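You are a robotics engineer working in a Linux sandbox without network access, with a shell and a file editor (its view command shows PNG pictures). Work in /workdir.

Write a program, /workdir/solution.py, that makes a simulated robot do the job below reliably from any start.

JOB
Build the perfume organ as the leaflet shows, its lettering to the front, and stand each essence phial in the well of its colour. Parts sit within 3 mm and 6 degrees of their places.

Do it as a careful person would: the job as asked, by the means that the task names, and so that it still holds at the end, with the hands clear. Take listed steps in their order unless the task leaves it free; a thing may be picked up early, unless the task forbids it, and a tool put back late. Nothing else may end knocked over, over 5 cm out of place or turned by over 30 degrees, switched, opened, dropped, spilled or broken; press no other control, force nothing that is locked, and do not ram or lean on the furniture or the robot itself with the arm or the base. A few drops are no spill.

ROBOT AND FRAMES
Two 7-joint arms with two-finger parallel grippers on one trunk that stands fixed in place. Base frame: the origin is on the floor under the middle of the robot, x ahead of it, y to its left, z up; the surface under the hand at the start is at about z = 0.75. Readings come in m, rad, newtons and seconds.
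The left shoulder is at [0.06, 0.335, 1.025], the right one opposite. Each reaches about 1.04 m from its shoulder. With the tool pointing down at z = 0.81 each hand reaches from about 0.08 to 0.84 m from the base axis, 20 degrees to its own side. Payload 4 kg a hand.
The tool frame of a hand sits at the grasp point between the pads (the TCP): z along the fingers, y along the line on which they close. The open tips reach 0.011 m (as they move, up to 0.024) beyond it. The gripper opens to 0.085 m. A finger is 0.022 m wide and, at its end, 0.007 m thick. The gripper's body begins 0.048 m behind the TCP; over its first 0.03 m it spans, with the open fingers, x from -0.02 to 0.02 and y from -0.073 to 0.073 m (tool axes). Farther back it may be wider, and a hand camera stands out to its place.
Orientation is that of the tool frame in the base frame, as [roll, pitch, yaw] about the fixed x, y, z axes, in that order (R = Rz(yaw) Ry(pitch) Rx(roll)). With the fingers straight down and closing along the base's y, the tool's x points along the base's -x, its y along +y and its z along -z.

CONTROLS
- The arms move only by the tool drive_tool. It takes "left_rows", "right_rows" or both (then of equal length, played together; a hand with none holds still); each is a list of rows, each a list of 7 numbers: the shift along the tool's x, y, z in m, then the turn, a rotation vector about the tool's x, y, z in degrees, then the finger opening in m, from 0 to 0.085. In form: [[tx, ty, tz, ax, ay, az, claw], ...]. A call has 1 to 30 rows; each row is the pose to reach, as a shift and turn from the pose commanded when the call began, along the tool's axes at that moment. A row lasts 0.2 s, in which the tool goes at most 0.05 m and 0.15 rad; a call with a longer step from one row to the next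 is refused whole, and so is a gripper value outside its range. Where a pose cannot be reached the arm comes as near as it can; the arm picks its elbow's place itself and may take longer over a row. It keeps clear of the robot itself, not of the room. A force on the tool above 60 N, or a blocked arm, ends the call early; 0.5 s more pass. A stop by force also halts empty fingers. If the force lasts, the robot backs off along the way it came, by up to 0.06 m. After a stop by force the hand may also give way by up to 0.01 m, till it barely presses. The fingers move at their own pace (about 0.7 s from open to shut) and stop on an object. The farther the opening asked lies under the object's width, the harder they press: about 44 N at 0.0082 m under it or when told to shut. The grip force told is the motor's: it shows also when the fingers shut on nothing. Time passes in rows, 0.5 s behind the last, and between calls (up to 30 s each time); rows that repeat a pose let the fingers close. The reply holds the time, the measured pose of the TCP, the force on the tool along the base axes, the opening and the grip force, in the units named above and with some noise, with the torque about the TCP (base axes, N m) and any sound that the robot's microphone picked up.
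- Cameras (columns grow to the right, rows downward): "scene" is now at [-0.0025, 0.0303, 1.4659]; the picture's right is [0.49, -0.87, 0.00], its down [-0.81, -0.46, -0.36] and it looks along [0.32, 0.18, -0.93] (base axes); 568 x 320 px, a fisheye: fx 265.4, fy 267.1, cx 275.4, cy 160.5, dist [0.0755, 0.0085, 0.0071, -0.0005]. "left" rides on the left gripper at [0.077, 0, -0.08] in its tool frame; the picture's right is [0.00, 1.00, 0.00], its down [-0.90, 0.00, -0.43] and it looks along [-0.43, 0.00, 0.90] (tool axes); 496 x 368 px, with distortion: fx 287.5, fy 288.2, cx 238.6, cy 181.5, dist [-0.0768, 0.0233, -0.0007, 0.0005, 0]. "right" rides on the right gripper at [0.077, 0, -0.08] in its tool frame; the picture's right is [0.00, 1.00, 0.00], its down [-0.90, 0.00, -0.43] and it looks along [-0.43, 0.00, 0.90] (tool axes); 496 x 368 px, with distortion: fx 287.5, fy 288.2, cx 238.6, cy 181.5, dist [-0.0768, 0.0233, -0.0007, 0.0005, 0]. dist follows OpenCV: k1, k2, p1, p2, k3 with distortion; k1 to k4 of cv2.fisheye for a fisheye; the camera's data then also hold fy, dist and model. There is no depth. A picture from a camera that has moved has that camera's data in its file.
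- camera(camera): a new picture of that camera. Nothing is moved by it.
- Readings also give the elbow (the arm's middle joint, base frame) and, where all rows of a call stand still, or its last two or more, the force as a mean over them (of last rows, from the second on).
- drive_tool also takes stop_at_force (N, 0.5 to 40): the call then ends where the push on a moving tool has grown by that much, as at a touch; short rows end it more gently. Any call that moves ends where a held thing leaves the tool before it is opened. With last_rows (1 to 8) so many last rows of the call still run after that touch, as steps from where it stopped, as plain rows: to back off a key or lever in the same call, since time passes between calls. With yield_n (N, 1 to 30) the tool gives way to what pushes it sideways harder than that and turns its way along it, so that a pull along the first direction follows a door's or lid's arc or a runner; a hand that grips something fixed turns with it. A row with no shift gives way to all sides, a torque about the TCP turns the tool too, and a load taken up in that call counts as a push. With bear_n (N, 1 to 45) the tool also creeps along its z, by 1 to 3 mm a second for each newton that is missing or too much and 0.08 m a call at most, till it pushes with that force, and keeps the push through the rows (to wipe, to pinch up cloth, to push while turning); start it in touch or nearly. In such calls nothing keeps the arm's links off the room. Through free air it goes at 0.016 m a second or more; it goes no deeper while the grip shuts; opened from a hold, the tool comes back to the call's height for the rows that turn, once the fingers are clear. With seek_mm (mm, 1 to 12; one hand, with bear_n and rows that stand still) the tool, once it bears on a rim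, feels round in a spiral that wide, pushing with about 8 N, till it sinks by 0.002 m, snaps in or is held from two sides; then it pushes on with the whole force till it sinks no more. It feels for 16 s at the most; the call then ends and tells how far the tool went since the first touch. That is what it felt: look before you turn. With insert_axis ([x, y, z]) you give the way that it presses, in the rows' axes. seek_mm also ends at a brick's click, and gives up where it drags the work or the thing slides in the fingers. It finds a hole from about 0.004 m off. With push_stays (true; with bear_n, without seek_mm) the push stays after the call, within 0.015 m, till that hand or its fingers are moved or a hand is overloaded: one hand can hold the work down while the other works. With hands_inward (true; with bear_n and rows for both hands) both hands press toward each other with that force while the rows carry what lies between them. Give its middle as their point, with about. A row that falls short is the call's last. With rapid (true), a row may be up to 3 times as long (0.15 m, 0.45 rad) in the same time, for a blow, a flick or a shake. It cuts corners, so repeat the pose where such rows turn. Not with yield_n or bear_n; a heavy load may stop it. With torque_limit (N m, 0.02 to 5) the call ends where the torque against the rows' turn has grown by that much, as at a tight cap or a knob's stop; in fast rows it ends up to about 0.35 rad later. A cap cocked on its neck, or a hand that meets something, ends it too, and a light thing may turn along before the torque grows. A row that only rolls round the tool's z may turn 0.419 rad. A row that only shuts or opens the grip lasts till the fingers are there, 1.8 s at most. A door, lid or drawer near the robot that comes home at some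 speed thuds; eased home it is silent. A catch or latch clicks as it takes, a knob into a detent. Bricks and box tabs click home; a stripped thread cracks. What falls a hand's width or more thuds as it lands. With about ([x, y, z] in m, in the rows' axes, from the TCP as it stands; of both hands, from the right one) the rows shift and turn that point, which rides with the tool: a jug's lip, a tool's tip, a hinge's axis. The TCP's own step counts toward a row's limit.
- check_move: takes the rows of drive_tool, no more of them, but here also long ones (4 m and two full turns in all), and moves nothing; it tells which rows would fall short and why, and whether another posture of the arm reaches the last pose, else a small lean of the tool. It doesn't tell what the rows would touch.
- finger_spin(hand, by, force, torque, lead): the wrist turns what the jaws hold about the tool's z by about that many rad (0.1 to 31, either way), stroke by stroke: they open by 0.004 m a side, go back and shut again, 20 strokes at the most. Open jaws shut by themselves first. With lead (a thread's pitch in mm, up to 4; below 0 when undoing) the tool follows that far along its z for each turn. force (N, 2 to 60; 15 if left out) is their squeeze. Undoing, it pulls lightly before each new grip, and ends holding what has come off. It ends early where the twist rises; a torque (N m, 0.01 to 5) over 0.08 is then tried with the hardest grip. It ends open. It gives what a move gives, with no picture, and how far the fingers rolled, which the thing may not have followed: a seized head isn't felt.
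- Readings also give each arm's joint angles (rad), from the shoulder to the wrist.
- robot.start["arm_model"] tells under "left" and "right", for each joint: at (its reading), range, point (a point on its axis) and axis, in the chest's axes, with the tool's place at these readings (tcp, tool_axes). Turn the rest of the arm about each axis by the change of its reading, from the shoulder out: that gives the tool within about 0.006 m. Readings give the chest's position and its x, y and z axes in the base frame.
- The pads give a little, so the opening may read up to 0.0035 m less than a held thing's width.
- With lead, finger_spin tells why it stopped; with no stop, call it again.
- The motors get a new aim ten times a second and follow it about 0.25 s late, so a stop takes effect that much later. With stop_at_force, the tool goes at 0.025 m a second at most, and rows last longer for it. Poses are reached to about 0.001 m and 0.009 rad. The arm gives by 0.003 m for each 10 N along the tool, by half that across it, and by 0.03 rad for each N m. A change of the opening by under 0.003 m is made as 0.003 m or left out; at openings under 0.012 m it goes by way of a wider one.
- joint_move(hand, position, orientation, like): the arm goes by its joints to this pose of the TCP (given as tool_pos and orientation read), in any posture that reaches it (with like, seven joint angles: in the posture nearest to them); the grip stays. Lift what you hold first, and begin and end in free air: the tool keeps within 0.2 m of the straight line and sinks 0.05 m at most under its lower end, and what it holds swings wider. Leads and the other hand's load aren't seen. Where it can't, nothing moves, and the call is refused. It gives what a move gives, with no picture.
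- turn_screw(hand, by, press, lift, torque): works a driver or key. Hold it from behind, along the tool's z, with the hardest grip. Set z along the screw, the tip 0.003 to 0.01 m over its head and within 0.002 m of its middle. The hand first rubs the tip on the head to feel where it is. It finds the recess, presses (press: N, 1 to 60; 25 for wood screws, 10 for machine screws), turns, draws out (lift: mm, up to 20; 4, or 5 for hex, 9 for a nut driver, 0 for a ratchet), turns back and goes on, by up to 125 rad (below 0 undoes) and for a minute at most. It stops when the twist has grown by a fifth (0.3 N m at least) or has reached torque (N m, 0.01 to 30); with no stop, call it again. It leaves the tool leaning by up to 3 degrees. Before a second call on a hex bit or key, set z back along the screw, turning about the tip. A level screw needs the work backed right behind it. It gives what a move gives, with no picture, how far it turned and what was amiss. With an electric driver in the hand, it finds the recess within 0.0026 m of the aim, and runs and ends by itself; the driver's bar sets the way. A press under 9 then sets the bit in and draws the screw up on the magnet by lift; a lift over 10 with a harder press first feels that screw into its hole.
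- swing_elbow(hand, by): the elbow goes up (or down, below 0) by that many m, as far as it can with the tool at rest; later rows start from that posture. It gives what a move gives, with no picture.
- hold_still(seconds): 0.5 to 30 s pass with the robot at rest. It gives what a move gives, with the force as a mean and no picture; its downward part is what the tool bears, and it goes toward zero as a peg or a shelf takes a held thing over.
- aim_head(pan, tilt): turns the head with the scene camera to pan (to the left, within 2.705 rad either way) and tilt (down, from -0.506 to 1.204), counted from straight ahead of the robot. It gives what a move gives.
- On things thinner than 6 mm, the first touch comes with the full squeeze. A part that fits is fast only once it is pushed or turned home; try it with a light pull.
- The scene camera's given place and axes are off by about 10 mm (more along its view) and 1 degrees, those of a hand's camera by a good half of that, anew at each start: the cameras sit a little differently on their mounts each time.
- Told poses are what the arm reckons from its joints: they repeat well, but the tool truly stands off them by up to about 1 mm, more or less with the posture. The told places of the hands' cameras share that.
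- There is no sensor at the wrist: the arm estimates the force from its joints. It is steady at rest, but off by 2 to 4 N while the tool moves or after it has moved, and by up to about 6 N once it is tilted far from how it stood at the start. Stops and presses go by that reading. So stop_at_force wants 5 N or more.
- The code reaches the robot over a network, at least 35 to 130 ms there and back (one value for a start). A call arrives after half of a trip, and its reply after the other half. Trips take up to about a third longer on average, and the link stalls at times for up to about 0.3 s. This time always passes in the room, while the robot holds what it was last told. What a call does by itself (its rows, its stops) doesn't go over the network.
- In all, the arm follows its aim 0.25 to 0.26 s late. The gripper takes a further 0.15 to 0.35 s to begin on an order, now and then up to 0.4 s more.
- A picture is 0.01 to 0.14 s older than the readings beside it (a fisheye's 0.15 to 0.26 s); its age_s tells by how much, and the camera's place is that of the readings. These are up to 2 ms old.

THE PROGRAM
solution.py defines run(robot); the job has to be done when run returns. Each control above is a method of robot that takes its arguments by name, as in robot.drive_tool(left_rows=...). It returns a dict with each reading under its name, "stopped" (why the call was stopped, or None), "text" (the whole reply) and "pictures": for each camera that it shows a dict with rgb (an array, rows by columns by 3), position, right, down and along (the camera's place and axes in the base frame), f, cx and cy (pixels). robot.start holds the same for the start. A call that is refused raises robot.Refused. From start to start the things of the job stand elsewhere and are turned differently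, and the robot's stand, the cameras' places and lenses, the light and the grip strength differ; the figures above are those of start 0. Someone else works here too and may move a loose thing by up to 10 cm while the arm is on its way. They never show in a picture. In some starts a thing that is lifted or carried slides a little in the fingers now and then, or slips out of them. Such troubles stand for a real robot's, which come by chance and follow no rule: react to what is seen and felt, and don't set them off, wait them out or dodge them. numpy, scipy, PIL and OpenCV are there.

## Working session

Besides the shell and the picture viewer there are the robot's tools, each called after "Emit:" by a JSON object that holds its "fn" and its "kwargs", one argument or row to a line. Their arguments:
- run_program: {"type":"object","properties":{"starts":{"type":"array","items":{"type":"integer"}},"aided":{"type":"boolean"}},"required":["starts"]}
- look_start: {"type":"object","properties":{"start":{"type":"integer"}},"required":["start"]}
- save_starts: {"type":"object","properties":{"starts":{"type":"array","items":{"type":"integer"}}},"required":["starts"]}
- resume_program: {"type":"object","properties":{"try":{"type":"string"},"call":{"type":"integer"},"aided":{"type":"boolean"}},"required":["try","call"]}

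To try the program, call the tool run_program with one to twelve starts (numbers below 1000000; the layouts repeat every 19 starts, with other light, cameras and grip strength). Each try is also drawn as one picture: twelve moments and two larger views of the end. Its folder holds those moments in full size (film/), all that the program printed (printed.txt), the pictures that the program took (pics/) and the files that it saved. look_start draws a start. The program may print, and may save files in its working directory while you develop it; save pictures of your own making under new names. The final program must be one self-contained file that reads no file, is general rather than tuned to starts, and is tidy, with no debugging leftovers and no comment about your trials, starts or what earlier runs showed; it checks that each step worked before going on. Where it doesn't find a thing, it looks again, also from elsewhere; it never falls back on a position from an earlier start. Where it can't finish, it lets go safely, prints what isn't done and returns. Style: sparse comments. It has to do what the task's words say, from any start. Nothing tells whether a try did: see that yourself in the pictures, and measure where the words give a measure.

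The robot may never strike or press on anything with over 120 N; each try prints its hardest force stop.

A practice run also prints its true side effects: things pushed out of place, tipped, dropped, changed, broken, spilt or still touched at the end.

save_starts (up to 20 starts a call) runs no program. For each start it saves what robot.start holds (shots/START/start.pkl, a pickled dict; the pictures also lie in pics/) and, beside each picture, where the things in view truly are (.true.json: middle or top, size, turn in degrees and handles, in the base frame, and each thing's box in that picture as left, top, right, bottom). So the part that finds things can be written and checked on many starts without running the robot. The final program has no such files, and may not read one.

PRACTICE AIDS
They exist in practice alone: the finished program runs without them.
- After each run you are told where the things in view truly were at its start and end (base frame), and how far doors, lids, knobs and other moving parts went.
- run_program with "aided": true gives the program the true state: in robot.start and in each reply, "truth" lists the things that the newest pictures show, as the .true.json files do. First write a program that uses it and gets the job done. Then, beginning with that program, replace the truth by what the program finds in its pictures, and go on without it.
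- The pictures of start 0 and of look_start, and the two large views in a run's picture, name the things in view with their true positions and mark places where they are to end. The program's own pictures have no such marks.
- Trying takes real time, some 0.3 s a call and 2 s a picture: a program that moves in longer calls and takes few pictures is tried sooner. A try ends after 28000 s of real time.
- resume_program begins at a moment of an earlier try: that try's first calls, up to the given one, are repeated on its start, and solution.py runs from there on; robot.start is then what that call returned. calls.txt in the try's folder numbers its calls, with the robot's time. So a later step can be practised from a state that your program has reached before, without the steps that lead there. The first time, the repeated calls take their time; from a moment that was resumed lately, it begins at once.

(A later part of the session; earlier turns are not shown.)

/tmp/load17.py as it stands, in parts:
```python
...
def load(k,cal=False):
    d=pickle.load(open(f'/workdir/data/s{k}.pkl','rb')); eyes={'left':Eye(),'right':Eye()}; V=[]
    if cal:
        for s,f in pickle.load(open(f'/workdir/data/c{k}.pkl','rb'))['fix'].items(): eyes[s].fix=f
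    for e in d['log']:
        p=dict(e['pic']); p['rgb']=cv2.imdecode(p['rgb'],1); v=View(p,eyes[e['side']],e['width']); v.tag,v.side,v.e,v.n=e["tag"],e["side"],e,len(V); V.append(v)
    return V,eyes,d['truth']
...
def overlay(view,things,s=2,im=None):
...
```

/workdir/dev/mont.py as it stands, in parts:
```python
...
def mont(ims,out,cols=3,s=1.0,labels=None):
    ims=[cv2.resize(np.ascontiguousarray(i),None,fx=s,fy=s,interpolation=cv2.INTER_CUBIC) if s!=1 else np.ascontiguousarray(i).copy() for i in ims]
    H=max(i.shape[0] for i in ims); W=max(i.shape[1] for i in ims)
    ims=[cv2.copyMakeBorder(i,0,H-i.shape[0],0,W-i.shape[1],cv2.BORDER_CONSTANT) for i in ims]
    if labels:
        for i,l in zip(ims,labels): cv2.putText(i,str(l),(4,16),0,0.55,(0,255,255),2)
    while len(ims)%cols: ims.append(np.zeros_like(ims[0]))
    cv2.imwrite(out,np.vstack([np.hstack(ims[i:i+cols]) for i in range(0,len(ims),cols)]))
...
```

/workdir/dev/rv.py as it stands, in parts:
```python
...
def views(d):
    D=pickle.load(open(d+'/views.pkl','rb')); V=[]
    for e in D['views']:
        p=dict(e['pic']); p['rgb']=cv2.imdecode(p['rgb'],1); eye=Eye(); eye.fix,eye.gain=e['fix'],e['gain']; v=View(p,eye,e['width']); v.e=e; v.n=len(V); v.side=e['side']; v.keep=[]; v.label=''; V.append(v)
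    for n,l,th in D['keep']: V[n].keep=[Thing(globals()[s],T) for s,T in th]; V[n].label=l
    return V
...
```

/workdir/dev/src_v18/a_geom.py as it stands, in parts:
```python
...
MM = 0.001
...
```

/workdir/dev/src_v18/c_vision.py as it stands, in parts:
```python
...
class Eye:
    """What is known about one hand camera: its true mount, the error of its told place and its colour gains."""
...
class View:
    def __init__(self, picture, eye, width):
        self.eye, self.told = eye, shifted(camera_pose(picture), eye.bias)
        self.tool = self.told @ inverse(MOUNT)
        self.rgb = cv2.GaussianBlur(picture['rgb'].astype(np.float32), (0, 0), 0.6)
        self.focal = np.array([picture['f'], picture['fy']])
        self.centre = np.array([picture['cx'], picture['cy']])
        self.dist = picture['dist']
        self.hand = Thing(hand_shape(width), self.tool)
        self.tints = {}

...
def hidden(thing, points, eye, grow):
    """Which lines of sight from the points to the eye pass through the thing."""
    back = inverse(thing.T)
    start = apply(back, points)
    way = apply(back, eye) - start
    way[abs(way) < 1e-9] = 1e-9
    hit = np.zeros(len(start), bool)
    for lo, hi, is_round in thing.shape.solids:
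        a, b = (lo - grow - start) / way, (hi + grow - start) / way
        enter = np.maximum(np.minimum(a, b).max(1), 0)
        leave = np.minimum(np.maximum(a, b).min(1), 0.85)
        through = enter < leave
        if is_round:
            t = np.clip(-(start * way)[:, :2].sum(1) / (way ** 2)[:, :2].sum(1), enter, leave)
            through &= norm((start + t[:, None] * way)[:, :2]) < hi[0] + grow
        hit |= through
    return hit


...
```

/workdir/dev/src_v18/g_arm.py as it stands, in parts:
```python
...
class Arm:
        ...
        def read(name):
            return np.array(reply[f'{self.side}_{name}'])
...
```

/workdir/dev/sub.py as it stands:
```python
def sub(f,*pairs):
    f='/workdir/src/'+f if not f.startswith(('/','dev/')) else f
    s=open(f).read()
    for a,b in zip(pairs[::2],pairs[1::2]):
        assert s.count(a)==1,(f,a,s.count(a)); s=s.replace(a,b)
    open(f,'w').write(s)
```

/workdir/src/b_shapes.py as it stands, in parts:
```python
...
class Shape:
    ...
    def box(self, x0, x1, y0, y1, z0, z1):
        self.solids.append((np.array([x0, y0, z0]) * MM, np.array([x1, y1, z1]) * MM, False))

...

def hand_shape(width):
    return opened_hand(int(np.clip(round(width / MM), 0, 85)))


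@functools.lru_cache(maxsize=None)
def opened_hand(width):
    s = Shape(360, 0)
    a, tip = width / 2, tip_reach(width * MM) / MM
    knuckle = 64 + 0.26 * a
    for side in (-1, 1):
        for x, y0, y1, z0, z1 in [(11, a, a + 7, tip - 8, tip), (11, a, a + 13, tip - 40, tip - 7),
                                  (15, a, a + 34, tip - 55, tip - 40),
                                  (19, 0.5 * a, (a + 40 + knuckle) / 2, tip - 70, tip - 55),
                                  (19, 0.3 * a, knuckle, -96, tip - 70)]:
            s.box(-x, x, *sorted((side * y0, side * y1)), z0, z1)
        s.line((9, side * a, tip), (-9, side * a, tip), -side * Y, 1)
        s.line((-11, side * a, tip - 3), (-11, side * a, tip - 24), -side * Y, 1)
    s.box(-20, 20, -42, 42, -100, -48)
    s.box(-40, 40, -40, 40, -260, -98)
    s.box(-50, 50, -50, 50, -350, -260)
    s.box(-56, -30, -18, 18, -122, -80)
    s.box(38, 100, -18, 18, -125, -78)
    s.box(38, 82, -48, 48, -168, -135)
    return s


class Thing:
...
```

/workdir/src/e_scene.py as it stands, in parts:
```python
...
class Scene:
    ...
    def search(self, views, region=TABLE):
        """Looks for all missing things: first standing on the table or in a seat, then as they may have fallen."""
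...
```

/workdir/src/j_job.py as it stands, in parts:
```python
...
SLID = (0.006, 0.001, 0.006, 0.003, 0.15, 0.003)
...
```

```bash
cd /workdir; cat src/i_moves.py src/j_job.py src/k_job.py
```

```text
# ---------------------------------------------------------------- getting about and looking

SURVEY = [(0.36, -0.36), (0.52, -0.40), (0.60, -0.24), (0.40, -0.16), (0.34, 0.0), (0.54, 0.0)]
MIDDLE = 0.1                    # the y about which the left arm mirrors the survey
WOOD_SPOTS = np.array([(x, y, BOARD) for x in range(-90, 91, 10) for y in range(-60, 101, 10)]) * MM


class Workshop:
    def __init__(self, robot):
        self.robot, self.scene = robot, Scene()
        self.arms = [Arm(robot, 'right'), Arm(robot, 'left')]

    def other(self, arm):
        return self.arms[arm is self.arms[0]]

    def route(self, arm, end):
        room = Room(self.scene, arm.held, hands=[self.other(arm).hand])
        bodies = [(arm.hand.shape, np.eye(4))] + [(part.shape, arm.hold) for part in [arm.held] if part]
        return route(room, bodies, arm.joints, arm.q, arm.goal, end)

    def travel(self, arm, end):
        """Takes the hand to this pose; returns whether there was a way."""
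        if not self.other(arm).held or arm.held:
            self.park(self.other(arm))
        return self.reach(arm, end)

    def reach(self, arm, end):
        way = self.route(arm, end)
        if way is None or abs(arm.joints.swivel(arm.q) - SWIVEL) > (55 if arm.held else 22):
            self.unwind(arm)
            way = self.route(arm, end)
        if way is not None:
            arm.drive(way, retreat=True)
        return way is not None

    def unwind(self, arm):
        """High above the table, brings the arm into an easy posture."""
        high = arm.joints.perch(arm.goal, 1.13)
        way = self.route(arm, high)
        # Out of a tight spot it feels its way up, then rights the tool.
        for T in (shifted(arm.goal, 0.04 * Z), pose(arm.goal[:3, 3] + 0.14 * Z, high[:3, :3])):
            if way is None and arm.goal[2, 3] < 1.1:
                dbg(' NOTE escape', arm.side, arm.goal[:3, 3] * 1000)  # DBG
                arm.play(between(arm.goal, T, step=0.005), stop_at_force=10)
                way = self.route(arm, high)
        if way is not None:
            arm.drive(way, retreat=True)
            dbg(' NOTE unwind', arm.side, arm.held.name) if arm.held else 0  # DBG
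            arm.unwind(high)

    def park(self, arm):
        spot = pose([0.42, 0.56 * arm.sign, 1.12], aimed(180))
        if norm(arm.T[:3, 3] - spot[:3, 3]) > 0.03 and not self.reach(arm, spot):
            raise Trouble(f'the {arm.side} arm finds no way aside')

    def inspect(self, arm, point, distance, headings):
        """Pictures of a point from several sides."""
        views, room = [], Room(self.scene)
        for heading in headings:
            for farther, tilt in itertools.product((0, 0.03, 0.07, 0.12, 0.18), (0, -20, 20, 35)):
                T = watching(point, distance + farther, aimed(heading * arm.sign, tilt))
                if arm.strain(T) < 4 and room.leeway(hand_shape(OPEN), T) > 0.02 and arm.reaches(T):
                    if self.travel(arm, T):
                        views.append(arm.look())
                    break
        return views

    def sweep(self, arm, shift=0.0):
        """Pictures of this arm's side of the table, from straight above."""
        views, R = [], aimed(90 * arm.sign, -25)
        for x, y in SURVEY:
            eye = np.array([x + shift, MIDDLE - y if arm.sign > 0 else y, 1.2])
            if self.travel(arm, pose(eye - R @ MOUNT[:3, 3], R)):
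                views.append(arm.look())
        return views

    def acquaint(self, arm):
        """Pictures of this arm's side and of the base, and the base's pose in each; they calibrate its camera."""
        views, base, height = [], self.scene.base, self.scene.level
        for shift in (0.0, 0.08, -0.08):
            views += self.sweep(arm, shift)
            near = find_base(views, height)
            if near is not None:
                views += self.inspect(arm, near[:3, 3] + 0.02 * Z, 0.4, (20, 110, 190, 260))
                sightings = {view: inverse(view.T) @ found.T for view in views for found in base_near(view, near, height)}
                base.T = level(near)
                if calibrate(arm.eye, base, sightings) > 4:
                    woods = [view.colour(apply(base.T, WOOD_SPOTS)) for view in sightings]
                    arm.eye.gain = BASE_RGB / np.median([wood for wood in woods if wood is not None], 0)
                    return views, sightings
        raise Trouble('the base is not found')

    def survey(self):
        """Finds everything, and calibrates both hand cameras on the base."""
        scene, base, views, sightings = self.scene, self.scene.base, [], {}
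        for arm in self.arms:
            own, sightings[arm] = self.acquaint(arm)
            views += own
        scene.level = base.T[2, 3]
        scene.search(views)
        places = {}
        for arm in self.arms[::-1]:
            for view in self.inspect(arm, base.T[:3, 3] + 0.02 * Z, 0.21, (260, 190, 110, 20)):
                sightings[arm][view] = inverse(view.T) @ base.T
            calibrate(arm.eye, base, sightings[arm])
            dbg('cal', arm.side, len(sightings[arm]), offset(np.eye(4), arm.eye.fix) * 1000, base.T[:3, 3] * 1000, yaw_of(base.T))  # DBG
            places[arm] = base.T[:3, 3]
        for arm in self.arms:
            gap = places[self.other(arm)] - places[arm]
            if norm(gap) < 4 * MM:
                arm.correct(gap / 2)
                base.T = pose(places[arm] + gap / 2, base.T[:3, :3])
        scene.level = base.T[2, 3]

# ---------------------------------------------------------------- handling the parts

# how far a part sinks into its seat
DEPTH = {CHEEK: 9 * MM, TIER: 12 * MM, CREST: 12 * MM, PHIAL: 12 * MM, POT: 8 * MM}
# how far above its grip the finger tips are still clear of a part
BRINK = {CHEEK: 0.04, TIER: 0.022, CREST: 0.032, PHIAL: 0.023, POT: 0.055}
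FIRM = (0.001, 0.001, 0.001, 0.002, 0.006, 0.002)
SLID = (0.006, 0.001, 0.006, 0.003, 0.15, 0.003)
SLIDES = [pose([x * MM, 0, z * MM], turn(Y, angle)) for x in (-5, 0, 5) for z in (0, 6) for angle in (-14, -7, 0, 7, 14)]
SEATED = (0.0015, 0.0015, 0.0005, 0.001, 0.001, 0.005)


class Fitter(Workshop):
    def __init__(self, robot):
        super().__init__(robot)
        self.doubted, self.misses = set(), collections.Counter()

    def sight(self, arm, part, earlier=(), exact=True):
        """Looks whether the part is still there and measures it anew; returns the pictures that agree on it."""
        scene, views, hands = self.scene, [arm.look(exact)], [self.other(arm).hand]
        T = scene.confirm(part, views, hands)
        if T is None:
            point = part.middle
            scene.put(part, None)
            raise Trouble(f'the {part.name} is not where it was', point)
        if earlier and norm(change(part.T, T)[:2]) < 2 * MM:
            views += earlier
            T = fit(part.shape, part.T, views, scene.known(part) + hands, STANDING).T
        part.T = T
        return views

    def check_neighbours(self, part, view):
        """A loose thing that has left its place may now stand in the hand's way."""
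        scene = self.scene
        for thing in scene.known(part, scene.leaflet, scene.base):
            near = norm(thing.middle - part.middle) < 0.14 + thing.shape.ball[1]
            if near and not thing.placed and (thing, part) not in self.doubted and scene.shown(thing, view):
                found = fit(thing.shape, thing.T, [view], scene.known(thing), STANDING, reaches=WIDE)
                dbg('    nb', thing.name, view.n, '%.2f' % found.support, found.count)  # DBG
                if found.support < 0.33 and found.count > 40:
                    self.doubted.add((thing, part))
                    raise Trouble(f'the {thing.name} is not where it was', thing.middle)

    def grasp(self, part, plan, up=Z):
        """Closes the fingers on the part, coming down the direction up."""
        arm, grip = plan.arm, plan.grip

        def tool(height):
            return shifted(part.T @ grip.T, height * up)

        if not self.travel(arm, tool(HOVER)):
            raise Trouble(f'no way to the {part.name}')
        arm.fingers(grip.opening)
        start, views = arm.goal, self.sight(arm, part, exact=False)
        self.check_neighbours(part, views[0])
        try:
            arm.line(tool(BRINK[part.shape]), 0.015)
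            start, views = arm.goal, self.sight(arm, part, views)
            if arm.sink(tool(0), up=up):
                if (arm.T - tool(0))[:3, 3] @ up > 3 * MM:
                    part.snag = bottom(arm.hand.shape, arm.T) + 2 * MM
                    raise Trouble(f'the fingers meet something at the {part.name}', part.middle)
                arm.line(shifted(arm.T, 3 * MM * up))
            self.sight(arm, part, views)
            arm.fingers(0)
            dbg(' grip %.1f' % (arm.width * 1000), arm.force)  # DBG
            if abs(arm.width - grip.width + 0.001) > 0.003:
                arm.fingers(grip.opening)
                raise Trouble(f'the {part.name} is not in the fingers', part.middle)
        except Trouble:
            arm.play(between(arm.goal, start, step=0.012))
            raise
        # The pads centre the part and square it up.
        slip = offset(part.T @ grip.T, arm.T) * [1, 0, 1, 0, 1, 0]
        arm.held, arm.grip, arm.hold = part, grip, inverse(nudged(grip.T, slip))

    def pick(self, part, plan):
        part.T = plan.pick
        self.grasp(part, plan)
        plan.arm.origin, part.snag = part.T, 0.0
        plan.arm.line(shifted(plan.arm.goal, 0.03 * Z), 0.008)

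    def gauge(self, arm, spread=FIRM):
        """Looks how the held part sits in the fingers, where it may have slid."""
        view, part = arm.look(exact=True), arm.held
        found = refit(part.shape, view.tool @ arm.hold, [view], self.scene.known(part), spread, SLID,
                      [view.tool @ slide @ arm.hold for slide in SLIDES], view.tool)
        d = offset(view.tool, found.T @ inverse(arm.hold)) * 1000  # DBG
        dbg(' SLID' if norm(d[:3]) > 2 or abs(d[4]) > 20 else ' hand', view.n, '%.2f %.2f %d %s' % (found.support, found.weakest, found.count, d))  # DBG
        part.T, arm.hold = found.T, inverse(view.tool) @ found.T
        keep(view, part.name + ' held', [part], [])  # DBG
        return view

    def hand_over(self, part, giving, taking):
        giver, taker = giving.arm, taking.arm
        if not self.travel(giver, giving.place @ giving.grip.T):
            raise Trouble(f'no way for the {part.name}')
        self.gauge(giver, (0.002, 0.002, 0.002, 0.03, 0.01, 0.004))
        self.grasp(part, taking, -(part.T @ taking.grip.T)[:3, 2])
        giver.held = taker.origin = None
        giver.fingers(giver.grip.opening)
        giver.line(backed(giver.goal, HOVER))

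    def place(self, part, plan):
        arm, scene, seat = plan.arm, self.scene, part.on
        spin, depth = pose(R=(inverse(part.home) @ plan.place)[:3, :3]), DEPTH[part.shape]
        room = Room(scene, part)

        def tool(up):
            return shifted(part.home @ spin @ inverse(arm.hold), up * Z)

        def seated():
            return part.T[2, 3] - part.home[2, 3] < 4 * MM

        def align():
            view = self.gauge(arm)
            shape, others = scene.body(seat)
            found = fit(shape, seat.T, [view], others, SEATED)
            dbg(' seat', '%.2f' % found.support, found.count, change(seat.T, found.T) * 1000)  # DBG
            keep(view, part.name + ' place', [part, Thing(seat.shape, found.T)], scene.known())  # DBG
            if found.support < 0.42 and found.count > 20:
                raise Trouble(f'the {seat.name} is not where it was', seat.middle)
            scene.put(seat, found.T)
            if min(room.gap(hand_shape(arm.grip.opening), tool(up)) for up in (0, depth, 0.03)) < 0.5 * MM:
                raise Trouble(f'the {part.name} has slid too far in the fingers')

        if not self.travel(arm, tool(depth + 0.04)):
            raise Trouble(f'no way for the {part.name}')
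        for attempt in range(4):
            arm.line(tool(depth + 0.025))
            align()
            arm.drive(between(arm.goal, tool(depth + 0.02), step=0.012, angle=0.06))
            arm.sink(tool(depth + 0.004))
            align()
            arm.sink(tool(-0.003), step=MM, force=6)
            dbg(' in' if seated() else ' BLOCKED', offset(tool(0) @ arm.hold, arm.T @ arm.hold) * 1000, arm.force, str(self.robot.stop)[:18])  # DBG
            if not seated() and (attempt or part.shape not in (TIER, CREST)):
                arm.play([arm.goal] * 3, bear_n=6, seek_mm=min(2 + attempt // 2 + self.misses[part], 4), insert_axis=(-arm.T[2, :3]).tolist())
                dbg(' SEEK', offset(tool(0) @ arm.hold, arm.T @ arm.hold) * 1000, arm.force, str(self.robot.stop)[:60])  # DBG
            if seated():
                break
            arm.rise(0.012)
        else:
            self.misses[part] += 1
            raise Trouble(f'the {part.name} does not go in', seat.middle)
        self.release(arm, part.home @ spin)
        if not part.placed:
            part.T = part.home @ spin
            raise Trouble(f'the {part.name} needs a look from all sides', part.middle)

    def release(self, arm, T):
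        part, arm.held = arm.held, None
        part.T = T
        arm.fingers(arm.grip.opening)
        arm.rise(HOVER)
        self.sight(arm, part)

    def set_down(self, arm, places):
        """Leaves the held part at the first of these poses that the arm gets to; returns whether there was one."""
        T = next((T for T in places if self.travel(arm, shifted(T @ inverse(arm.hold), 0.05 * Z))), None)
        if T is not None:
            arm.line(shifted(T @ inverse(arm.hold), 0.035 * Z))
            self.gauge(arm)
            arm.sink(shifted(T @ inverse(arm.hold), -0.003 * Z), step=0.002, force=6)
            self.release(arm, T)
        return T is not None

    def lower(self, arm):
        """Leaves the held part on whatever is under it."""
        part = arm.held
        arm.sink(shifted(arm.goal, (self.scene.level - 2 * MAT - bottom(part.shape, part.T)) * Z), force=6)
        self.release(arm, part.T)

# ---------------------------------------------------------------- the job

TRIES = 6
FORECOURT = [(x * MM, -0.092, BOARD * MM) for x in (-60, 60, -110, 110)]      # free places on the base


class Job(Fitter):
    def __init__(self, robot):
        super().__init__(robot)
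        self.tries, self.hunts = collections.Counter(), collections.Counter()
        self.shunned = collections.defaultdict(list)
        self.plots, self.spots = [], []         # the level places where tiers and phials have stood

    def relocate(self, point):
        """Looks round a point anew."""
        scene = self.scene
        arm = min(self.arms, key=lambda arm: -arm.sign * (point[1] - MIDDLE / 2))
        spot = np.r_[point[:2], np.clip(point[2] - 0.03, scene.level, scene.level + 0.08)]
        scene.review(self.inspect(arm, spot, 0.3, (20, 70, 110, 160, 200, 290)), around(pose(spot), 0.22))

    def hunt(self, thing):
        """Looks closely where a missing thing was glimpsed and, failing that, over the whole table."""
        dbg(' sweep for', thing.name, thing.lead)  # DBG
        self.hunts[thing] += 1
        if thing.lead is not None:
            self.relocate(thing.lead)
        if thing.T is None:
            shift = (0.08, 0.0, -0.08)[self.hunts[thing] % 3]
            self.scene.review([view for arm in self.arms for view in self.sweep(arm, shift)])

    def spare_places(self, part):
        """Poses for the part on a free, level spot: standing, or a round one also lying."""
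        shape, base, room = part.shape, self.scene.base, Room(self.scene, part)
        spots, rests = list(self.plots), [UPRIGHT, HALF_TURN]
        if base.T is not None and shape is CHEEK:
            spots.append(base.T @ pose(np.array([0, CHANNEL_Y, BOARD]) * MM))
        if not shape.period:
            spots = [T @ pose(x * X) for T in spots for x in (-0.08, 0, 0.08)] + self.spots
            spots += [base.T @ pose(spot) for spot in FORECOURT if base.T is not None]
            rests = [UPRIGHT] + [pose(R=turn(Z, yaw)) @ shape.rests[1] for yaw in (0, 180, 90, 270)]
        for rest in rests:
            poses = [spot @ shifted(rest, -apply(rest, shape.ball[0]) * [1, 1, 0]) for spot in spots]
            gaps = [room.gap(shape, shifted(T, 0.02 * Z)) * (norm(change(part.T, T)[:3]) > 0.03) for T in poses]
            yield from [poses[i] for i in np.argsort(gaps)[::-1][:4] if gaps[i] > 0.015]

    def loose_near(self, part, poses, reach):
        """The loose phials and pot that come this near to the part at any of these poses, nearest first."""
        points = np.vstack([apply(T, part.shape.skin) for T in poses])
        loose = [other for other in self.scene.known(part) if not other.shape.period and not other.placed]
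        return sorted((other for other in loose if other.distance(points) < reach), key=lambda other: other.distance(points))

    def set_aside(self, parts):
        """Moves the first of these that can be moved to a spare place; returns whether there was one."""
        for part in parts:
            planner = Planner(self.scene, self.arms, part, self.shunned[part])
            for T in self.spare_places(part):
                for plan in planner.direct(T):
                    dbg(part.name, 'NOTE aside', plan.arm.side, T[:3, 3] * 1000, 'call', calls())  # DBG
                    self.pick(part, plan)
                    return self.set_down(plan.arm, [plan.place])
        return False

    def fit_part(self, part):
        start, home = part.T, part.home
        in_the_way = self.loose_near(part, [shifted(home, up * Z) for up in (-0.06, -0.03, 0, 0.03)], 2 * MM)
        if in_the_way:
            if not self.set_aside(in_the_way):
                raise Trouble(f'the {in_the_way[0].name} is in the way', in_the_way[0].middle)
            return
        planner = Planner(self.scene, self.arms, part, self.shunned[part])
        plans = planner.direct(home) or planner.handed(home)
        if not plans:
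            if not self.set_aside(self.loose_near(part, [start, home], FAR)[:2] + [part]):
                raise Trouble(f'no grip for the {part.name}', part.middle)
            return
        dbg(part.name, *['%s %.1f' % (plan.arm.side, plan.cost) for plan in plans], 'call', calls())  # DBG
        if part.shape in (TIER, PHIAL) and lean_of(start) < 1 and start[2, 3] < self.scene.level + 3 * MM:
            (self.plots if part.shape is TIER else self.spots).append(start)
        try:
            self.pick(part, plans[0])
            if len(plans) > 1:
                self.hand_over(part, *plans)
            self.place(part, plans[-1])
        except Trouble:
            self.shunned[part] += plans * (part.T is not None)
            raise

    def next_part(self):
        """The part that is due by the leaflet's order, passing over those that were tried too often."""
        scene = self.scene
        for step in scene.steps:
            due = [part for part in step if part.ready and not part.placed and not scene.bears(part) and self.tries[part] < TRIES]
            if due:
                return min(due, key=lambda part: self.tries[part] // 2)
        return None

    def empty_hands(self):
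        for arm in self.arms:
            if arm.held:
                planner = Planner(self.scene, self.arms, arm.held)
                spare = (T for at in self.spare_places(arm.held) for T in planner.best(arm, at, arm.grip)[1:] if T is not None)
                if not self.set_down(arm, itertools.chain([arm.origin] * (arm.origin is not None), spare)):
                    self.lower(arm)

    def build(self):
        scene, doubts, checked, troubles = self.scene, [], None, collections.Counter()
        while max(troubles.values(), default=0) <= TRIES:
            try:
                self.empty_hands()
                while doubts:
                    self.relocate(doubts.pop())
                part = self.next_part()
                lost = [thing for thing in scene.missing() if self.hunts[thing] < (TRIES if thing in (part, scene.base) else 2)]
                if lost:
                    self.hunt(lost[0])
                elif part is not None:
                    self.tries[part] += 1
                    if part.T is not None:
                        self.fit_part(part)
                elif checked != self.tries and scene.base.T is not None:
                    checked = self.tries.copy()
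                    dbg('look over', 'call', calls())  # DBG
                    self.relocate(apply(scene.base.T, [0, 0.02, 0.12]))
                else:
                    return
            except Trouble as trouble:
                dbg('TROUBLE', calls(), trouble.args, self.robot.stop)  # DBG
                print(trouble)
                troubles[str(trouble)] += 1
                doubts += [trouble.point] * (trouble.point is not None)

    def finish(self):
        """Leaves the hands empty and clear, and tells what is not done."""
        for step in (self.empty_hands, *(functools.partial(self.park, arm) for arm in self.arms)):
            try:
                step()
            except Trouble as trouble:
                print(trouble)
        left = [part.name for part in self.scene.parts if not part.placed]
        print('Not in place: ' + ', '.join(left) if left else 'The perfume organ is built and filled.')


def run(robot):
    job = Job(robot)
    try:
        job.survey()
        job.build()
    except Trouble as trouble:
        print(trouble)
    job.finish()
```

```bash
cd /workdir; cat dev/rv.py; cat dev/sub.py; cat dev/sum.sh; ls; ls tries 2>/dev/null | tail -50; cat dev/t_seat.py
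```

```text
# usage: rv.py run_dir out n n n ...  : overlays of the logged views
exec(open('/workdir/dev/load.py').read())
def views(d):
    D=pickle.load(open(d+'/views.pkl','rb')); V=[]
    for e in D['views']:
        p=dict(e['pic']); p['rgb']=cv2.imdecode(p['rgb'],1); eye=Eye(); eye.fix,eye.gain=e['fix'],e['gain']; v=View(p,eye,e['width']); v.e=e; v.n=len(V); v.side=e['side']; v.keep=[]; v.label=''; V.append(v)
    for n,l,th in D['keep']: V[n].keep=[Thing(globals()[s],T) for s,T in th]; V[n].label=l
    return V
def scene_of(v):
    S=Scene()
    for t in S.things: t.T=v.e['world'][t.name]
    return S
if __name__=='__main__':
    V=views(sys.argv[1]); s=float(sys.argv[2]); ns=[int(a) for a in sys.argv[3:]]
    mont([overlay(V[n],V[n].keep,s) for n in ns],'/workdir/v/a.png',max(1,min(len(ns),int(4/s))),labels=['%d %s'%(n%len(V),V[n].label) for n in ns])
def sub(f,*pairs):
    f='/workdir/src/'+f if not f.startswith(('/','dev/')) else f
    s=open(f).read()
    for a,b in zip(pairs[::2],pairs[1::2]):
        assert s.count(a)==1,(f,a,s.count(a)); s=s.replace(a,b)
    open(f,'w').write(s)
#!/bin/bash
# sum.sh run-prefix : the eventful lines of each log
for d in /workdir/runs/$1*; do echo "== $(basename $d) $(tail -2 $d/printed.txt | tr '\n' ' ' | cut -c1-150)"; awk '/^look over/ {over=1} / call [0-9]+$/ {cur=$0; shown=0; started=1; if($0 ~ /NOTE/) print; next} /BLOCKED|SEEK|SLID|TROUBLE|SOUND|sweep|Traceback|Error|NOTE/ || (started && /  found/) { if(!shown){print cur; shown=1}; print }' $d/log.txt | cut -c1-${2:-110} | head -${3:-40}; done
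data
dev
pics
runs
shots
solution.py
src
start0
v
exec(open('/workdir/dev/rv.py').read().split("if __name__")[0])
import re,glob
from multiprocessing import Pool
def job(d):
    V=views(d); out=[]
    sets=sorted({tuple(map(int,m.split(','))) for m in re.findall(r'confirm [a-z ]+ \[([0-9, ]+)\]',open(d+'/log.txt').read()) if m.count(',')>2})
    for ns in sets:
        vs=[V[n] for n in ns]; S=scene_of(V[min(ns[-1]+1,len(V)-1)])
        for p in S.parts:
            if p.ready and sum(v.inside(v.project(apply(p.home,p.shape.ball[0])[None])).any() for v in vs)>0:
                was=p.placed
                if '034' in d and p.name in('yellow phial','white phial'): was=True
                known=[t for t in S.known(p) if not (p in t.needs or t.on is p)] if p.shape is not PHIAL else S.known(p)
                if S.bears(p): continue
                f=refit(p.shape,p.home,vs,known,STANDING,LOOSE,askew(p.shape,p.home))
                h=min(q.mismatch(colours(Thing(p.shape,f.T),vs,known)) for q in S.parts if q.shape is p.shape and (q is p or not q.placed))
                out.append((p.name.split()[-1],was,round(float(f.support),2),round(float(f.weakest),2),f.count,round(float(h),1),d[-11:],ns[0],p.name))
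    return out
if __name__=='__main__':
    R=sum(Pool(6).map(job,glob.glob('runs/02[23]_start*')+['runs/034_start62']),[])
    for k in ('cheek','tier','crest','phial','pot'):
        full=sorted((r for r in R if r[0]==k and r[1] and r[4]>30),key=lambda r:r[2]); empty=sorted((r for r in R if r[0]==k and not r[1] and r[4]>30),key=lambda r:-r[2])
        print(k,'full',len(full),[r[2:6] for r in full[:6]]); print('   empty',len(empty),[r[2:6] for r in empty[:8]]); print('   ',[r[2:] for r in empty if r[5]<2.5][:3])
```

```bash
cd /workdir; cp -r src dev/src_v19; cat dev/load.py; ls runs | tr '\n' ' '; python3 - <<'E'
exec(open('/workdir/dev/sub.py').read())
sub('b_shapes.py','''def hand_shape(width):
    return opened_hand(int(np.clip(round(width / MM), 0, 85)))


@functools.lru_cache(maxsize=None)
def opened_hand(width):''','''def hand_shape(width, with_camera=True):
    return opened_hand(int(np.clip(round(width / MM), 0, 85)), with_camera)


@functools.lru_cache(maxsize=None)
def opened_hand(width, with_camera):''',
'''    s.box(38, 100, -18, 18, -125, -78)
    s.box(38, 82, -48, 48, -168, -135)
''','''    if with_camera:
        s.box(38, 100, -18, 18, -125, -78)
        s.box(38, 82, -48, 48, -168, -135)
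''')
sub('c_vision.py','Thing(hand_shape(width), self.tool)','Thing(hand_shape(width, with_camera=False), self.tool)','np.minimum(np.maximum(a, b).min(1), 0.85)','np.minimum(np.maximum(a, b).min(1), 1)')
E
grep -h -A12 -E "^(left|right) cheek" runs/036_start75/log.txt | cut -c1-150 | head -70
```

```text
import sys,glob,pickle,time,os; sys.path.insert(0,'/workdir/dev')
exec("".join(open(f).read() for f in sorted(glob.glob("/workdir/src/*.py"))))
dbg=lambda *a:None; seen=keep=lambda *a:None
from mont import mont
np.set_printoptions(precision=2,suppress=True,linewidth=170)
STARTS=sorted(int(f.split('/s')[-1][:-4]) for f in glob.glob('/workdir/data/s*.pkl'))
def load(k,cal=False):
    d=pickle.load(open(f'/workdir/data/s{k}.pkl','rb')); eyes={'left':Eye(),'right':Eye()}; V=[]
    if cal:
        for s,f in pickle.load(open(f'/workdir/data/c{k}.pkl','rb'))['fix'].items(): eyes[s].fix=f
    for e in d['log']:
        p=dict(e['pic']); p['rgb']=cv2.imdecode(p['rgb'],1); v=View(p,eyes[e['side']],e['width']); v.tag,v.side,v.e,v.n=e["tag"],e["side"],e,len(V); V.append(v)
    return V,eyes,d['truth']
def bgr(v): return np.uint8(v.rgb[:,:,::-1]).copy()
def overlay(view,things,s=2,im=None):
    im=cv2.resize(bgr(view),None,fx=s,fy=s,interpolation=cv2.INTER_CUBIC) if im is None else im
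    for thing in things:
        if thing.T is None: continue
        m=Matches(view,thing,[t for t in things if t is not thing],2)
        if not len(m.points): continue
        uv=view.project(apply(thing.T,m.points)); e=m.linearise(thing.T)[0]
        for a,w,r in zip(uv,m.weight,e): cv2.circle(im,tuple(int(x) for x in (a+.5)*s*16-8),14,(0,255,0) if w>.5 and abs(r)<.9 else (0,0,255),-1,cv2.LINE_AA,4)
    return im
WOOD_=np.array([118,88,72.])
def loadn(k):
    V,eyes,tr=load(k,True); c=pickle.load(open(f'/workdir/data/c{k}.pkl','rb'))
    P=np.array([[x,y,14] for x in range(-90,91,10) for y in range(-60,101,10)])*MM
    for s in ('right','left'):
        cs=np.array([c_ for c_ in (v.colour(apply(c['base'][s],P)) for v in V if v.side==s) if c_ is not None]); eyes[s].gain=WOOD_/np.median(cs,0)
    return V,eyes,tr,c
def world(k):
    S=Scene(); w=pickle.load(open(f'/workdir/data/w{k}.pkl','rb'))
    for p in S.things: p.T=w[p.name]
    return S
002_start0 003_start1 004_start0 005_start0 007_start19 007_start22 008_start19 008_start22 008_start30 009_start39 009_start40 009_start42 009_start44 009_start46 009_start47 009_start48 009_start50 009_start51 009_start52 009_start54 009_start56 010_start4 011_start30 012_start19 012_start30 013_start0 014_start19 014_start20 015_start19 015_start20 015_start21 015_start24 016_start21 016_start23 016_start24 016_start25 017_start24 018_start24 019_start0 020_start0 021_start23 021_start25 021_start26 021_start27 022_start27 022_start28 022_start29 022_start31 023_start57 023_start58 023_start59 023_start60 023_start62 023_start68 024_start62 025_start62 026_start62 027_start62 028_start62 029_start62 030_start62 031_start62 032_start62 033_start62 034_start62 035_start70 035_start71 035_start72 035_start73 035_start74 035_start75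 036_start101 036_start73 036_start75 036_start91 036_start97 036_start99 left cheek right 2.3 call 77
  confirm left cheek [28] 0.89 0.88 168 hue 0.2 [ 0.7 -1.3  0.2  0.4  0.9  1.3]
    nb right cheek 28 0.82 156
    nb yellow phial 28 0.93 84
    nb purple phial 28 0.92 86
    nb strip pot 28 0.80 60
  confirm left cheek [29] 0.88 0.87 154 hue 0.2 [-0.2 -0.1  0.2 -0.1  0.8  0.4]
  confirm left cheek [30] 0.88 0.87 92 hue 0.6 [ 0.1  0.   0.4 -0.   1.2  4.3]
 grip 10.0 [ 0.  -1.6  0.2]
 hand 31 0.91 0.90 90 [ 0.2 -0.1  0.3  0.  -0.3 -0.1]
 seat 1.00 16 [ 0.  -0.5 -0.  -0.  -0.   0.5]
 hand 32 0.96 0.95 90 [ 0.   0.  -0.1 -0.3  0.7  0.6]
 seat 0.96 16 [-0.   0.  -0.  -0.  -0.   0.5]
--
right cheek right 2.0 call 98
  confirm right cheek [34] 0.90 0.89 168 hue 0.0 [ 0.7 -1.4  0.   0.3 -0.2  4.2]
    nb yellow phial 34 0.90 84
    nb green phial 34 0.89 84
    nb purple phial 34 0.90 86
    nb brown phial 34 0.84 86
    nb strip pot 34 0.87 60
  confirm right cheek [35] 0.86 0.68 152 hue 0.5 [ 0.1  0.   0.2 -0.2  0.5 -0.6]
  confirm right cheek [36] 0.88 0.86 90 hue 0.6 [ 0.   0.4  0.4 -0.   1.8  2.7]
 grip 10.0 [-1.3 -1.8  0.9]
   refit | 0.69 0.71 94 [ 0.  -1.8 -1.9  1.1 -0.3  0.1] | 0.93 0.82 94 [ 0.1  0.1 -7.9 -4.8  0.4 -0.1]
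 SLID 37 0.93 0.82 94 [ 1.2 -0.1  7.9 -0.4  4.8  0.2]
 seat 0.93 27 [ 0.4  0.1  0.2  0.1 -0.1  0.9]
--
left cheek NOTE aside left [376.3  49.4 772.2] call 181
  confirm left cheek [67] 0.97 0.97 155 hue 0.1 [-0.5 -0.3 -0.1 -0.4  1.1 -7.2]
    nb orange phial 67 0.90 84
    nb pink phial 67 0.97 37
    nb teal phial 67 0.85 86
  confirm left cheek [68] 0.95 0.94 146 hue 0.1 [ 0.1 -0.2 -0.6  0.7  1.7  0.3]
  confirm left cheek [69] 0.89 0.89 136 hue 0.3 [0.5 0.  0.1 0.9 1.4 1.4]
 grip 10.0 [ 2.3 -3.   1.8]
 hand 70 0.86 0.87 91 [-0.2 -0.2  0.3  0.1  0.3 -0.6]
  confirm left cheek [71] 0.85 0.82 164 hue 0.1 [ 0.3 -0.4 -0.3  0.4  1.   4.2]
right cheek left 2.4 call 199
  confirm right cheek [72] 0.91 0.70 155 hue 0.1 [-0.   0.2 -0.4  0.5  1.7 -2.2]
    nb left cheek 72 0.71 165
    nb pink tier 72 1.00 172
  confirm right cheek [73] 0.91 0.64 152 hue 0.0 [-0.1 -0.2 -0.6  1.1  1.7  0.9]
  confirm right cheek [74] 0.86 0.60 138 hue 0.8 [0.2 0.2 0.3 2.1 1.8 0.1]
 grip 10.0 [ 0.7 -1.6  0.4]
 hand 75 0.81 0.78 90 [ 0.7 -0.2  1.3 -0.1  1.6 -0. ]
 seat 1.00 13 [-0.1 -0.1 -0.1 -0.   0.  -0.8]
 hand 76 0.83 0.81 89 [-0.1  0.1  0.3 -0.2  2.9  0.1]
 seat 0.99 26 [-0.   0.3 -0.   0.  -0.   0.3]
 in [-0.2 -0.3  1.  -0.8  4.8 -2.3] [-0.5 -0.9  2.1] stopped in row 16 
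  confirm right cheek [77] 0.99 0.93 158 hue 0.1 [-0.4  0.5 -0.2  0.2  1.8 -4. ]
left cheek left 2.4 call 218
  confirm left cheek [78] 0.86 0.84 153 hue 0.2 [-0.2  0.3 -0.   0.4  1.2 -1.2]
  confirm left cheek [79] 0.80 0.79 149 hue 0.1 [ 0.1 -0.1  0.  -0.2  0.8  1.6]
  confirm left cheek [80] 0.81 0.80 136 hue 0.3 [ 0.3 -0.1  0.1 -0.3  0.5 -0.8]
 grip 10.0 [ 1.1 -0.6  1.3]
 hand 81 0.89 0.90 91 [-0.2 -0.2  0.6 -0.2  0.3  0.1]
 seat 1.00 20 [ 0.  -0.4 -0.   0.   0.  -0.1]
 hand 82 0.88 0.82 91 [-0.1  0.   0.5  0.   0.5 -0.1]
 seat 1.00 12 [-0.   0.3 -0.  -0.  -0.   0.2]
 in [ 0.3  3.9  0.7 11.5  5.8  2.6] [-0.4 -1.1  0.6] stopped in row 16 
  confirm left cheek [83] 0.82 0.51 157 hue 0.2 [ 3.2 -0.2  0.4  0.6  0.6  0.9]
TROUBLE 237 ('the left cheek needs a look from all sides',) None
   refit | 0.66 0.60 2420 [-0.3 -0.3 -0.3 -3.9  2.9 -1.8] | 0.66 0.61 2424 [-0.3 -0.3 -0.3 -0.7  4.5 -0.4]
--
left cheek right 2.4 call 249
  confirm left cheek [90] 0.87 0.51 168 hue 0.0 [ 1.3 -0.2 -0.1  0.1  1.3  3.6]
    nb green tier 90 0.99 141
    nb pink tier 90 1.00 180
  confirm left cheek [91] 0.91 0.63 154 hue 0.2 [-0.4 -0.   0.2  0.4  1.  -0.1]
```

```bash
cd /workdir; cat > dev/t_ck.py <<'E'
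exec(open('/workdir/dev/rv.py').read().split("if __name__")[0])
import re
out=[]
for d in sorted(glob.glob('runs/02[123]_*')+glob.glob('runs/03[56]_*')):
    L=open(d+'/log.txt').read().split('\n'); D=pickle.load(open(d+'/views.pkl','rb'))
    cur=None;hv=[]
    for i,l in enumerate(L):
        if re.search(r' call \d+$',l): cur=l; hv=[]
        m=re.match(r' (hand|SLID) (\d+) ',l)
        if m: hv.append(int(m.group(2)))
        if cur and 'cheek' in cur and re.match(r' (in|BLOCKED) ',l):
            nxt=L[i+1] if 'SEEK' in L[i+1] else ''
            conf=next(x for x in L[i+1:] if 'confirm' in x or 'hand' in x or 'SLID' in x)
            vs=hv[-2:]
            out.append(dict(run=d,cur=cur,line=l,seek=nxt,conf=conf,ns=vs,views=[D['views'][n] for n in vs+[vs[-1]+1]],keep=[[k for k in D['keep'] if k[0]==n][-1] for n in vs]))
pickle.dump(out,open('data/ck.pkl','wb'))
for o in out: print(o['run'][5:],o['cur'][:18],o['ns'],o['line'][:50],o['seek'][:30],'|',o['conf'][-34:])
E
python3 dev/t_ck.py
```

```text
021_start23 left cheek right 2 [31, 32]  in [-0.  -0.1  1.  -2.  -1.9 -0.3] [ 0.7 -1.8  1.  | .0 [-0.  -0.2  0.5 -0.5  1.2 -2.4]
021_start23 right cheek right  [37, 38]  in [ 0.4 -0.2  0.5 -0.7 -1.1  1.9] [-1.1 -2.8  2.  | .0 [-0.5 -0.1  0.3 -2.5  1.   0.2]
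021_start25 left cheek right 2 [31, 32]  BLOCKED [ 0.2 -0.2  8.  -2.  -0.   4.2] [ 1.3 -0.  SEEK [-0.2 -0.   0.6 -1.   9. | .0 [ 0.4 -0.2  0.2  0.6 -0.   7.7]
021_start25 right cheek right  [37, 38]  in [ 0.1 -0.3  0.6 -4.   1.1 -1.6] [1.  0.8 1.2]   | .1 [ 0.  -0.1  0.   0.1  0.5 -0.5]
021_start26 left cheek right 4 [31, 32]  BLOCKED [ 0.1  0.2  7.5 -8.8  3.8  4.5] [1.4 0.9   SEEK [-0.3  0.9 -0.1 10.2 -9. | nd): it sank and bears again, or i
021_start26 right cheek right  [37, 38]  BLOCKED [-1.  -0.1  9.6 -1.7  5.4  3.4] [ 1.1  1.  SEEK [ 0.2 -0.2  0.7 -4.6 17. | nd): it sank and bears again, or i
021_start27 left cheek right 4 [31, 32]  in [-0.3 -0.   0.8 -0.5 -1.   0.4] [0.2 1.4 1. ]   | .0 [-0.   0.1  0.8  0.6  1.9  3.9]
021_start27 right cheek right  [37, 38]  in [ 0.1  0.1  1.1 -5.8 -4.   1.6] [-0.2 -0.9  3.  | .0 [ 0.2 -0.3  0.4 -1.   1.5  2.7]
022_start27 left cheek right 4 [31, 32]  in [ 0.3  0.   0.7 -2.9 -1.7  0.9] [2.4 0.8 3.9]   | .2 [ 0.6 -0.5  0.2 -0.1  0.7 -2. ]
022_start27 right cheek right  [37, 38]  in [-0.5  0.3  1.1 -2.9  2.8 -2.5] [ 0.8 -0.3  3.  | .0 [ 0.5 -0.   0.3 -1.5  1.1 -1.3]
022_start28 left cheek right 2 [31, 32]  BLOCKED [-0.2 -0.8  7.7 -6.7  0.1 -3.2] [0.  1.2   SEEK [ -0.4   2.9   2.3 -13.7 | .1 [ 3.8  0.6  0.1  0.4  0.4 -6.2]
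022_start28 left cheek left 2. [37, 38]  in [ 0.3 -0.   1.3 -1.7 -0.7  0.9] [-0.9 -0.3  0.  | .1 [ 0.2  0.6  0.6  0.   1.4 -9.2]
022_start28 right cheek right  [43, 44]  BLOCKED [ 0.2  1.1  5.4 -4.1  0.5 -1. ] [0.4 0.8   SEEK [ -0.3   1.5   0.9 -18.1 | .1 [ 0.6  0.   0.   0.   0.6 -8.8]
022_start29 left cheek left 6. [31, 32]  BLOCKED [-0.   0.6  7.1 -2.3  0.7  1.2] [0.6 1.6   SEEK [ 0.6  1.6  1.  -6.3  5. | .8 [ 0.7 -0.1  0.4  0.5 -1.1  1.8]
022_start29 right cheek right  [37, 38]  in [-0.5  0.2  0.7 -1.7  6.2  0.1] [ 0.3  0.8 -0.  | .1 [ 0.1  0.1  0.3 -0.8  0.8 -0.8]
022_start31 left cheek left 3. [31, 32]  BLOCKED [-0.2  1.   6.  -4.4 -0.8 -6.8] [0.  0.9   SEEK [ -0.4   1.5   0.9 -27.4 | d): it sank and bears again, or is
022_start31 right cheek right  [37, 38]  in [-0.4 -0.2  1.1 -1.3  2.3 -1.9] [4.4 0.5 0.1]   | .0 [-0.3  0.3  0.1  1.   1.  -2. ]
023_start57 left cheek right 3 [31, 32]  in [-0.2  0.1  0.8 -5.4  4.3  4. ] [ 2.4 -0.2  3.  | .1 [ 0.6  0.3  0.3 -0.4  1.2 -1.5]
023_start57 right cheek right  [37, 38]  in [ 0.1  0.4  0.7 -4.  -0.7 -1.6] [2.  0.9 0.4]   | .0 [ 0.7 -0.   0.3 -0.6  1.3 -9.6]
023_start58 left cheek right 1 [31, 32]  BLOCKED [ 0.4 -0.5  7.5 -4.5 -3.6 -2.7] [ 0.  -1.  SEEK [  0.7   1.4   1.9 -11.6 | .0 [-0.6  0.5 -0.   0.3 -0.4  4.1]
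023_start58 right cheek right  [37, 38]  in [ 0.1  0.5  0.6  0.7 -2.  -2. ] [ 0.9 -0.1 -0.  | .2 [-0.6  0.2 -0.   1.7  0.2  3.7]
023_start59 left cheek right 2 [31, 32]  BLOCKED [ 0.1  1.3  4.2 -2.9 -2.6 -1.1] [ 2.6 -0.  SEEK [ 0.1  3.1  0.8 -4.9  0. | .0 [ 0.4 -0.1  0.1  1.6  1.8 11.3]
023_start59 right cheek right  [46, 47]  BLOCKED [-0.   0.8  7.3  4.7 -2.1  1.8] [0.1 0.6   SEEK [ 0.2  1.7 -0.5  1.7 -5. | nd): it sank and bears again, or i
023_start60 left cheek right 2 [31, 32]  in [ 0.  -0.1  1.1  1.8  2.8  1.7] [-1.1  0.   1.  | .1 [ 0.3  0.2  0.1  0.5 -1.9  6.6]
023_start60 right cheek right  [37, 38]  in [-0.2  0.7 -1.2  8.2  0.  -3.3] [-0.7 -1.1  2.  | .0 [ 0.5 -0.1 -0.3  0.2 -1.3 -1.9]
023_start62 left cheek right 4 [31, 32]  in [ 0.2 -0.2  1.  -0.3 -3.4  2.4] [0.2 2.8 4.5]   | .1 [-0.2 -0.1  0.5 -1.2  0.5  0.3]
023_start62 right cheek right  [37, 38]  in [ 0.3  0.2  0.8 -2.2 -6.8 -7. ] [0.5 0.  4.3]   | .1 [ 0.2  0.   0.3 -1.3  0.9 -7.7]
023_start68 left cheek right 1 [31, 32]  in [-0.2 -0.   0.6 -1.4 -0.2  2.3] [ 1.3 -1.7  4.  | .0 [-0.  -0.2  0.1 -0.4  0.5  1.7]
023_start68 right cheek right  [37, 38]  in [ 0.   0.4  0.7 -2.6  1.1 -1.8] [ 1.1 -0.9  1.  | .1 [ 0.3 -0.   0.3  0.5  0.4 -2.2]
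035_start70 left cheek right 2 [31, 32]  in [-0.1  0.4  1.2 -4.7  5.4 -1.9] [-0.7  0.   3.  | .0 [ 0.3 -0.   0.2 -0.1  0.8 -2.7]
035_start70 right cheek right  [37, 38]  BLOCKED [ 0.5  0.4  8.2  5.8 -2.   1.1] [-1.4 -1.  SEEK [ 0.2  0.   0.9 -3.2 18. | nd): it sank and bears again, or i
035_start71 left cheek right 1 [31, 32]  in [ 0.2 -0.   0.5  2.2 -0.6 -3.3] [0.2 1.6 3.9]   | .4 [ 0.  -0.3  0.4  2.   0.6  1.9]
035_start71 right cheek right  [37, 38]  in [-0.3  0.1  1.5 -5.3  7.  -2.2] [0.4 1.7 6.4]   | .1 [ 1.  -0.5  1.   1.8  0.9 10.5]
035_start72 left cheek right 3 [31, 32]  in [-0.3 -0.4  0.4 -2.9  3.   4.3] [ 2.9 -0.8  7.  |  hue 0.0 [0.  0.3 0.4 1.2 1.4 5.8]
035_start72 right cheek right  [37, 38]  in [ 0.6 -0.6  1.2 -6.4 -6.7  2.6] [-0.5  2.6  3.  | .0 [ 0.3 -0.3  0.4 -1.   1.2 -3.8]
035_start74 left cheek right 2 [31, 32]  in [-0.1 -0.   1.  -1.3 -1.4 -1.6] [-0.1 -0.8  5.  | .0 [ 0.4  0.   0.5 -0.7  1.4  1.5]
035_start74 right cheek right  [37, 38]  in [ 0.2 -0.   1.5  0.7  0.1  2.2] [-0.2  1.   2.  | .0 [ 0.4 -0.   0.3 -2.   0.5 -2.2]
036_start101 left cheek right 2 [31, 32]  in [-0.3 -0.5  1.1 -3.4  3.1 -2. ] [0.1 0.8 2.3]   | .2 [ 0.2 -0.3  0.7  0.2  0.7 -4. ]
036_start101 right cheek right  [37, 38]  BLOCKED [  0.6  -0.7   6.7 -10.8  -3.7   0. ] [-0  SEEK [ 0.5 -0.2  0.8 -7.9  5. | .0 [ 0.2 -0.8  0.1  0.6  1.4  3.3]
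036_start73 left cheek right 2 [31, 32]  in [ 0.3  0.1  1.  -2.3 -0.1  2.4] [-1.   0.7  1.  | .1 [-0.2 -0.1  0.4 -0.3  1.6  3.8]
036_start73 right cheek right  [37, 38]  in [-0.2  0.2  1.3 -3.5  2.2 -2.5] [-1.5 -0.5  1.  | .0 [ 0.3  0.4  0.2 -0.3  0.8 -1.3]
036_start75 left cheek right 2 [31, 32]  in [-0.2 -0.5  3.2 -0.1 -0.8 -1.6] [-0.2  0.3  1.  | .2 [ 1.   0.4  0.7  0.2 -0.  -2.3]
036_start75 right cheek right  [37, 38]  in [ 0.6 -0.4 -0.6 -3.7 -0.1 -2.5] [ 0.1 -0.9  3.  | .0 [-0.3  0.1 -0.1 -0.5  0.6 -4.2]
036_start75 right cheek left 2 [75, 76]  in [-0.2 -0.3  1.  -0.8  4.8 -2.3] [-0.5 -0.9  2.  | .1 [-0.4  0.5 -0.2  0.2  1.8 -4. ]
036_start75 left cheek left 2. [81, 82]  in [ 0.3  3.9  0.7 11.5  5.8  2.6] [-0.4 -1.1  0.  | .2 [ 3.2 -0.2  0.4  0.6  0.6  0.9]
036_start75 left cheek right 2 [93, 94]  in [-0.3  0.1  2.6 -3.3  4.5 -4.2] [-1.   0.3  2.  | .3 [ 1.   0.6  0.7 -1.3 -0.1 -0.7]
036_start91 left cheek right 3 [31, 32]  in [-0.7 -0.3  0.4 -1.2  2.1 -0.5] [-0.4 -1.2  5.  | .1 [-0.4  0.3  0.4  0.7  2.6  2.9]
036_start91 right cheek right  [37, 38]  in [ 0.4 -0.2  1.3  1.6 -2.5  1.6] [1.6 0.2 2.2]   | .0 [ 0.2  0.1  0.7 -2.9  1.3  0.8]
036_start97 left cheek right 2 [31, 32]  in [-0.2 -0.4  0.5 -4.4  3.2  1.5] [1.2 0.1 0.9]   | .0 [-0.5  0.1  0.2  0.1  1.7  2.5]
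036_start97 right cheek right  [37, 38]  in [-0.3  0.3  0.7 -0.3 -1.7 -1.5] [ 1.3 -1.1  0.  | .1 [ 0.3  0.2  0.2 -0.1  1.2 -2.4]
036_start99 left cheek right 2 [37, 38]  in [-0.1  0.2 -0.2  1.  -3.5  1.6] [ 0.6 -2.6  6.  | .2 [ 0.   0.2  0.3 -0.   0.7  0.6]
036_start99 right cheek right  [43, 44]  BLOCKED [-0.3  1.   8.6  0.8 -3.3 -3.6] [-0.2 -0.  SEEK [ 0.4  0.   0.3  0.8 -5. | nd): it sank and bears again, or i
```

```bash
cd /workdir; cat > dev/t_ck2.py <<'E'
exec(open('/workdir/dev/rv.py').read().split("if __name__")[0])
C=pickle.load(open('data/ck.pkl','rb'))
def mk(e):
    p=dict(e['pic']); p['rgb']=cv2.imdecode(p['rgb'],1); eye=Eye(); eye.fix,eye.gain=e['fix'],e['gain']; v=View(p,eye,e['width']); v.e=e; return v
if __name__=='__main__':
    ims=[];lab=[]
    for i in map(int,sys.argv[1:]):
        o=C[i]; v=mk(o['views'][1]); th=[Thing(globals()[s],T) for s,T in o['keep'][1][2]]
        ims.append(overlay(v,th,2)); lab.append(o['run'][5:]+o['line'][:30])
    mont(ims,'v/a.png',2,labels=lab)
E
python3 dev/t_ck2.py 40 41 15 30
```

```text
(no output)
```

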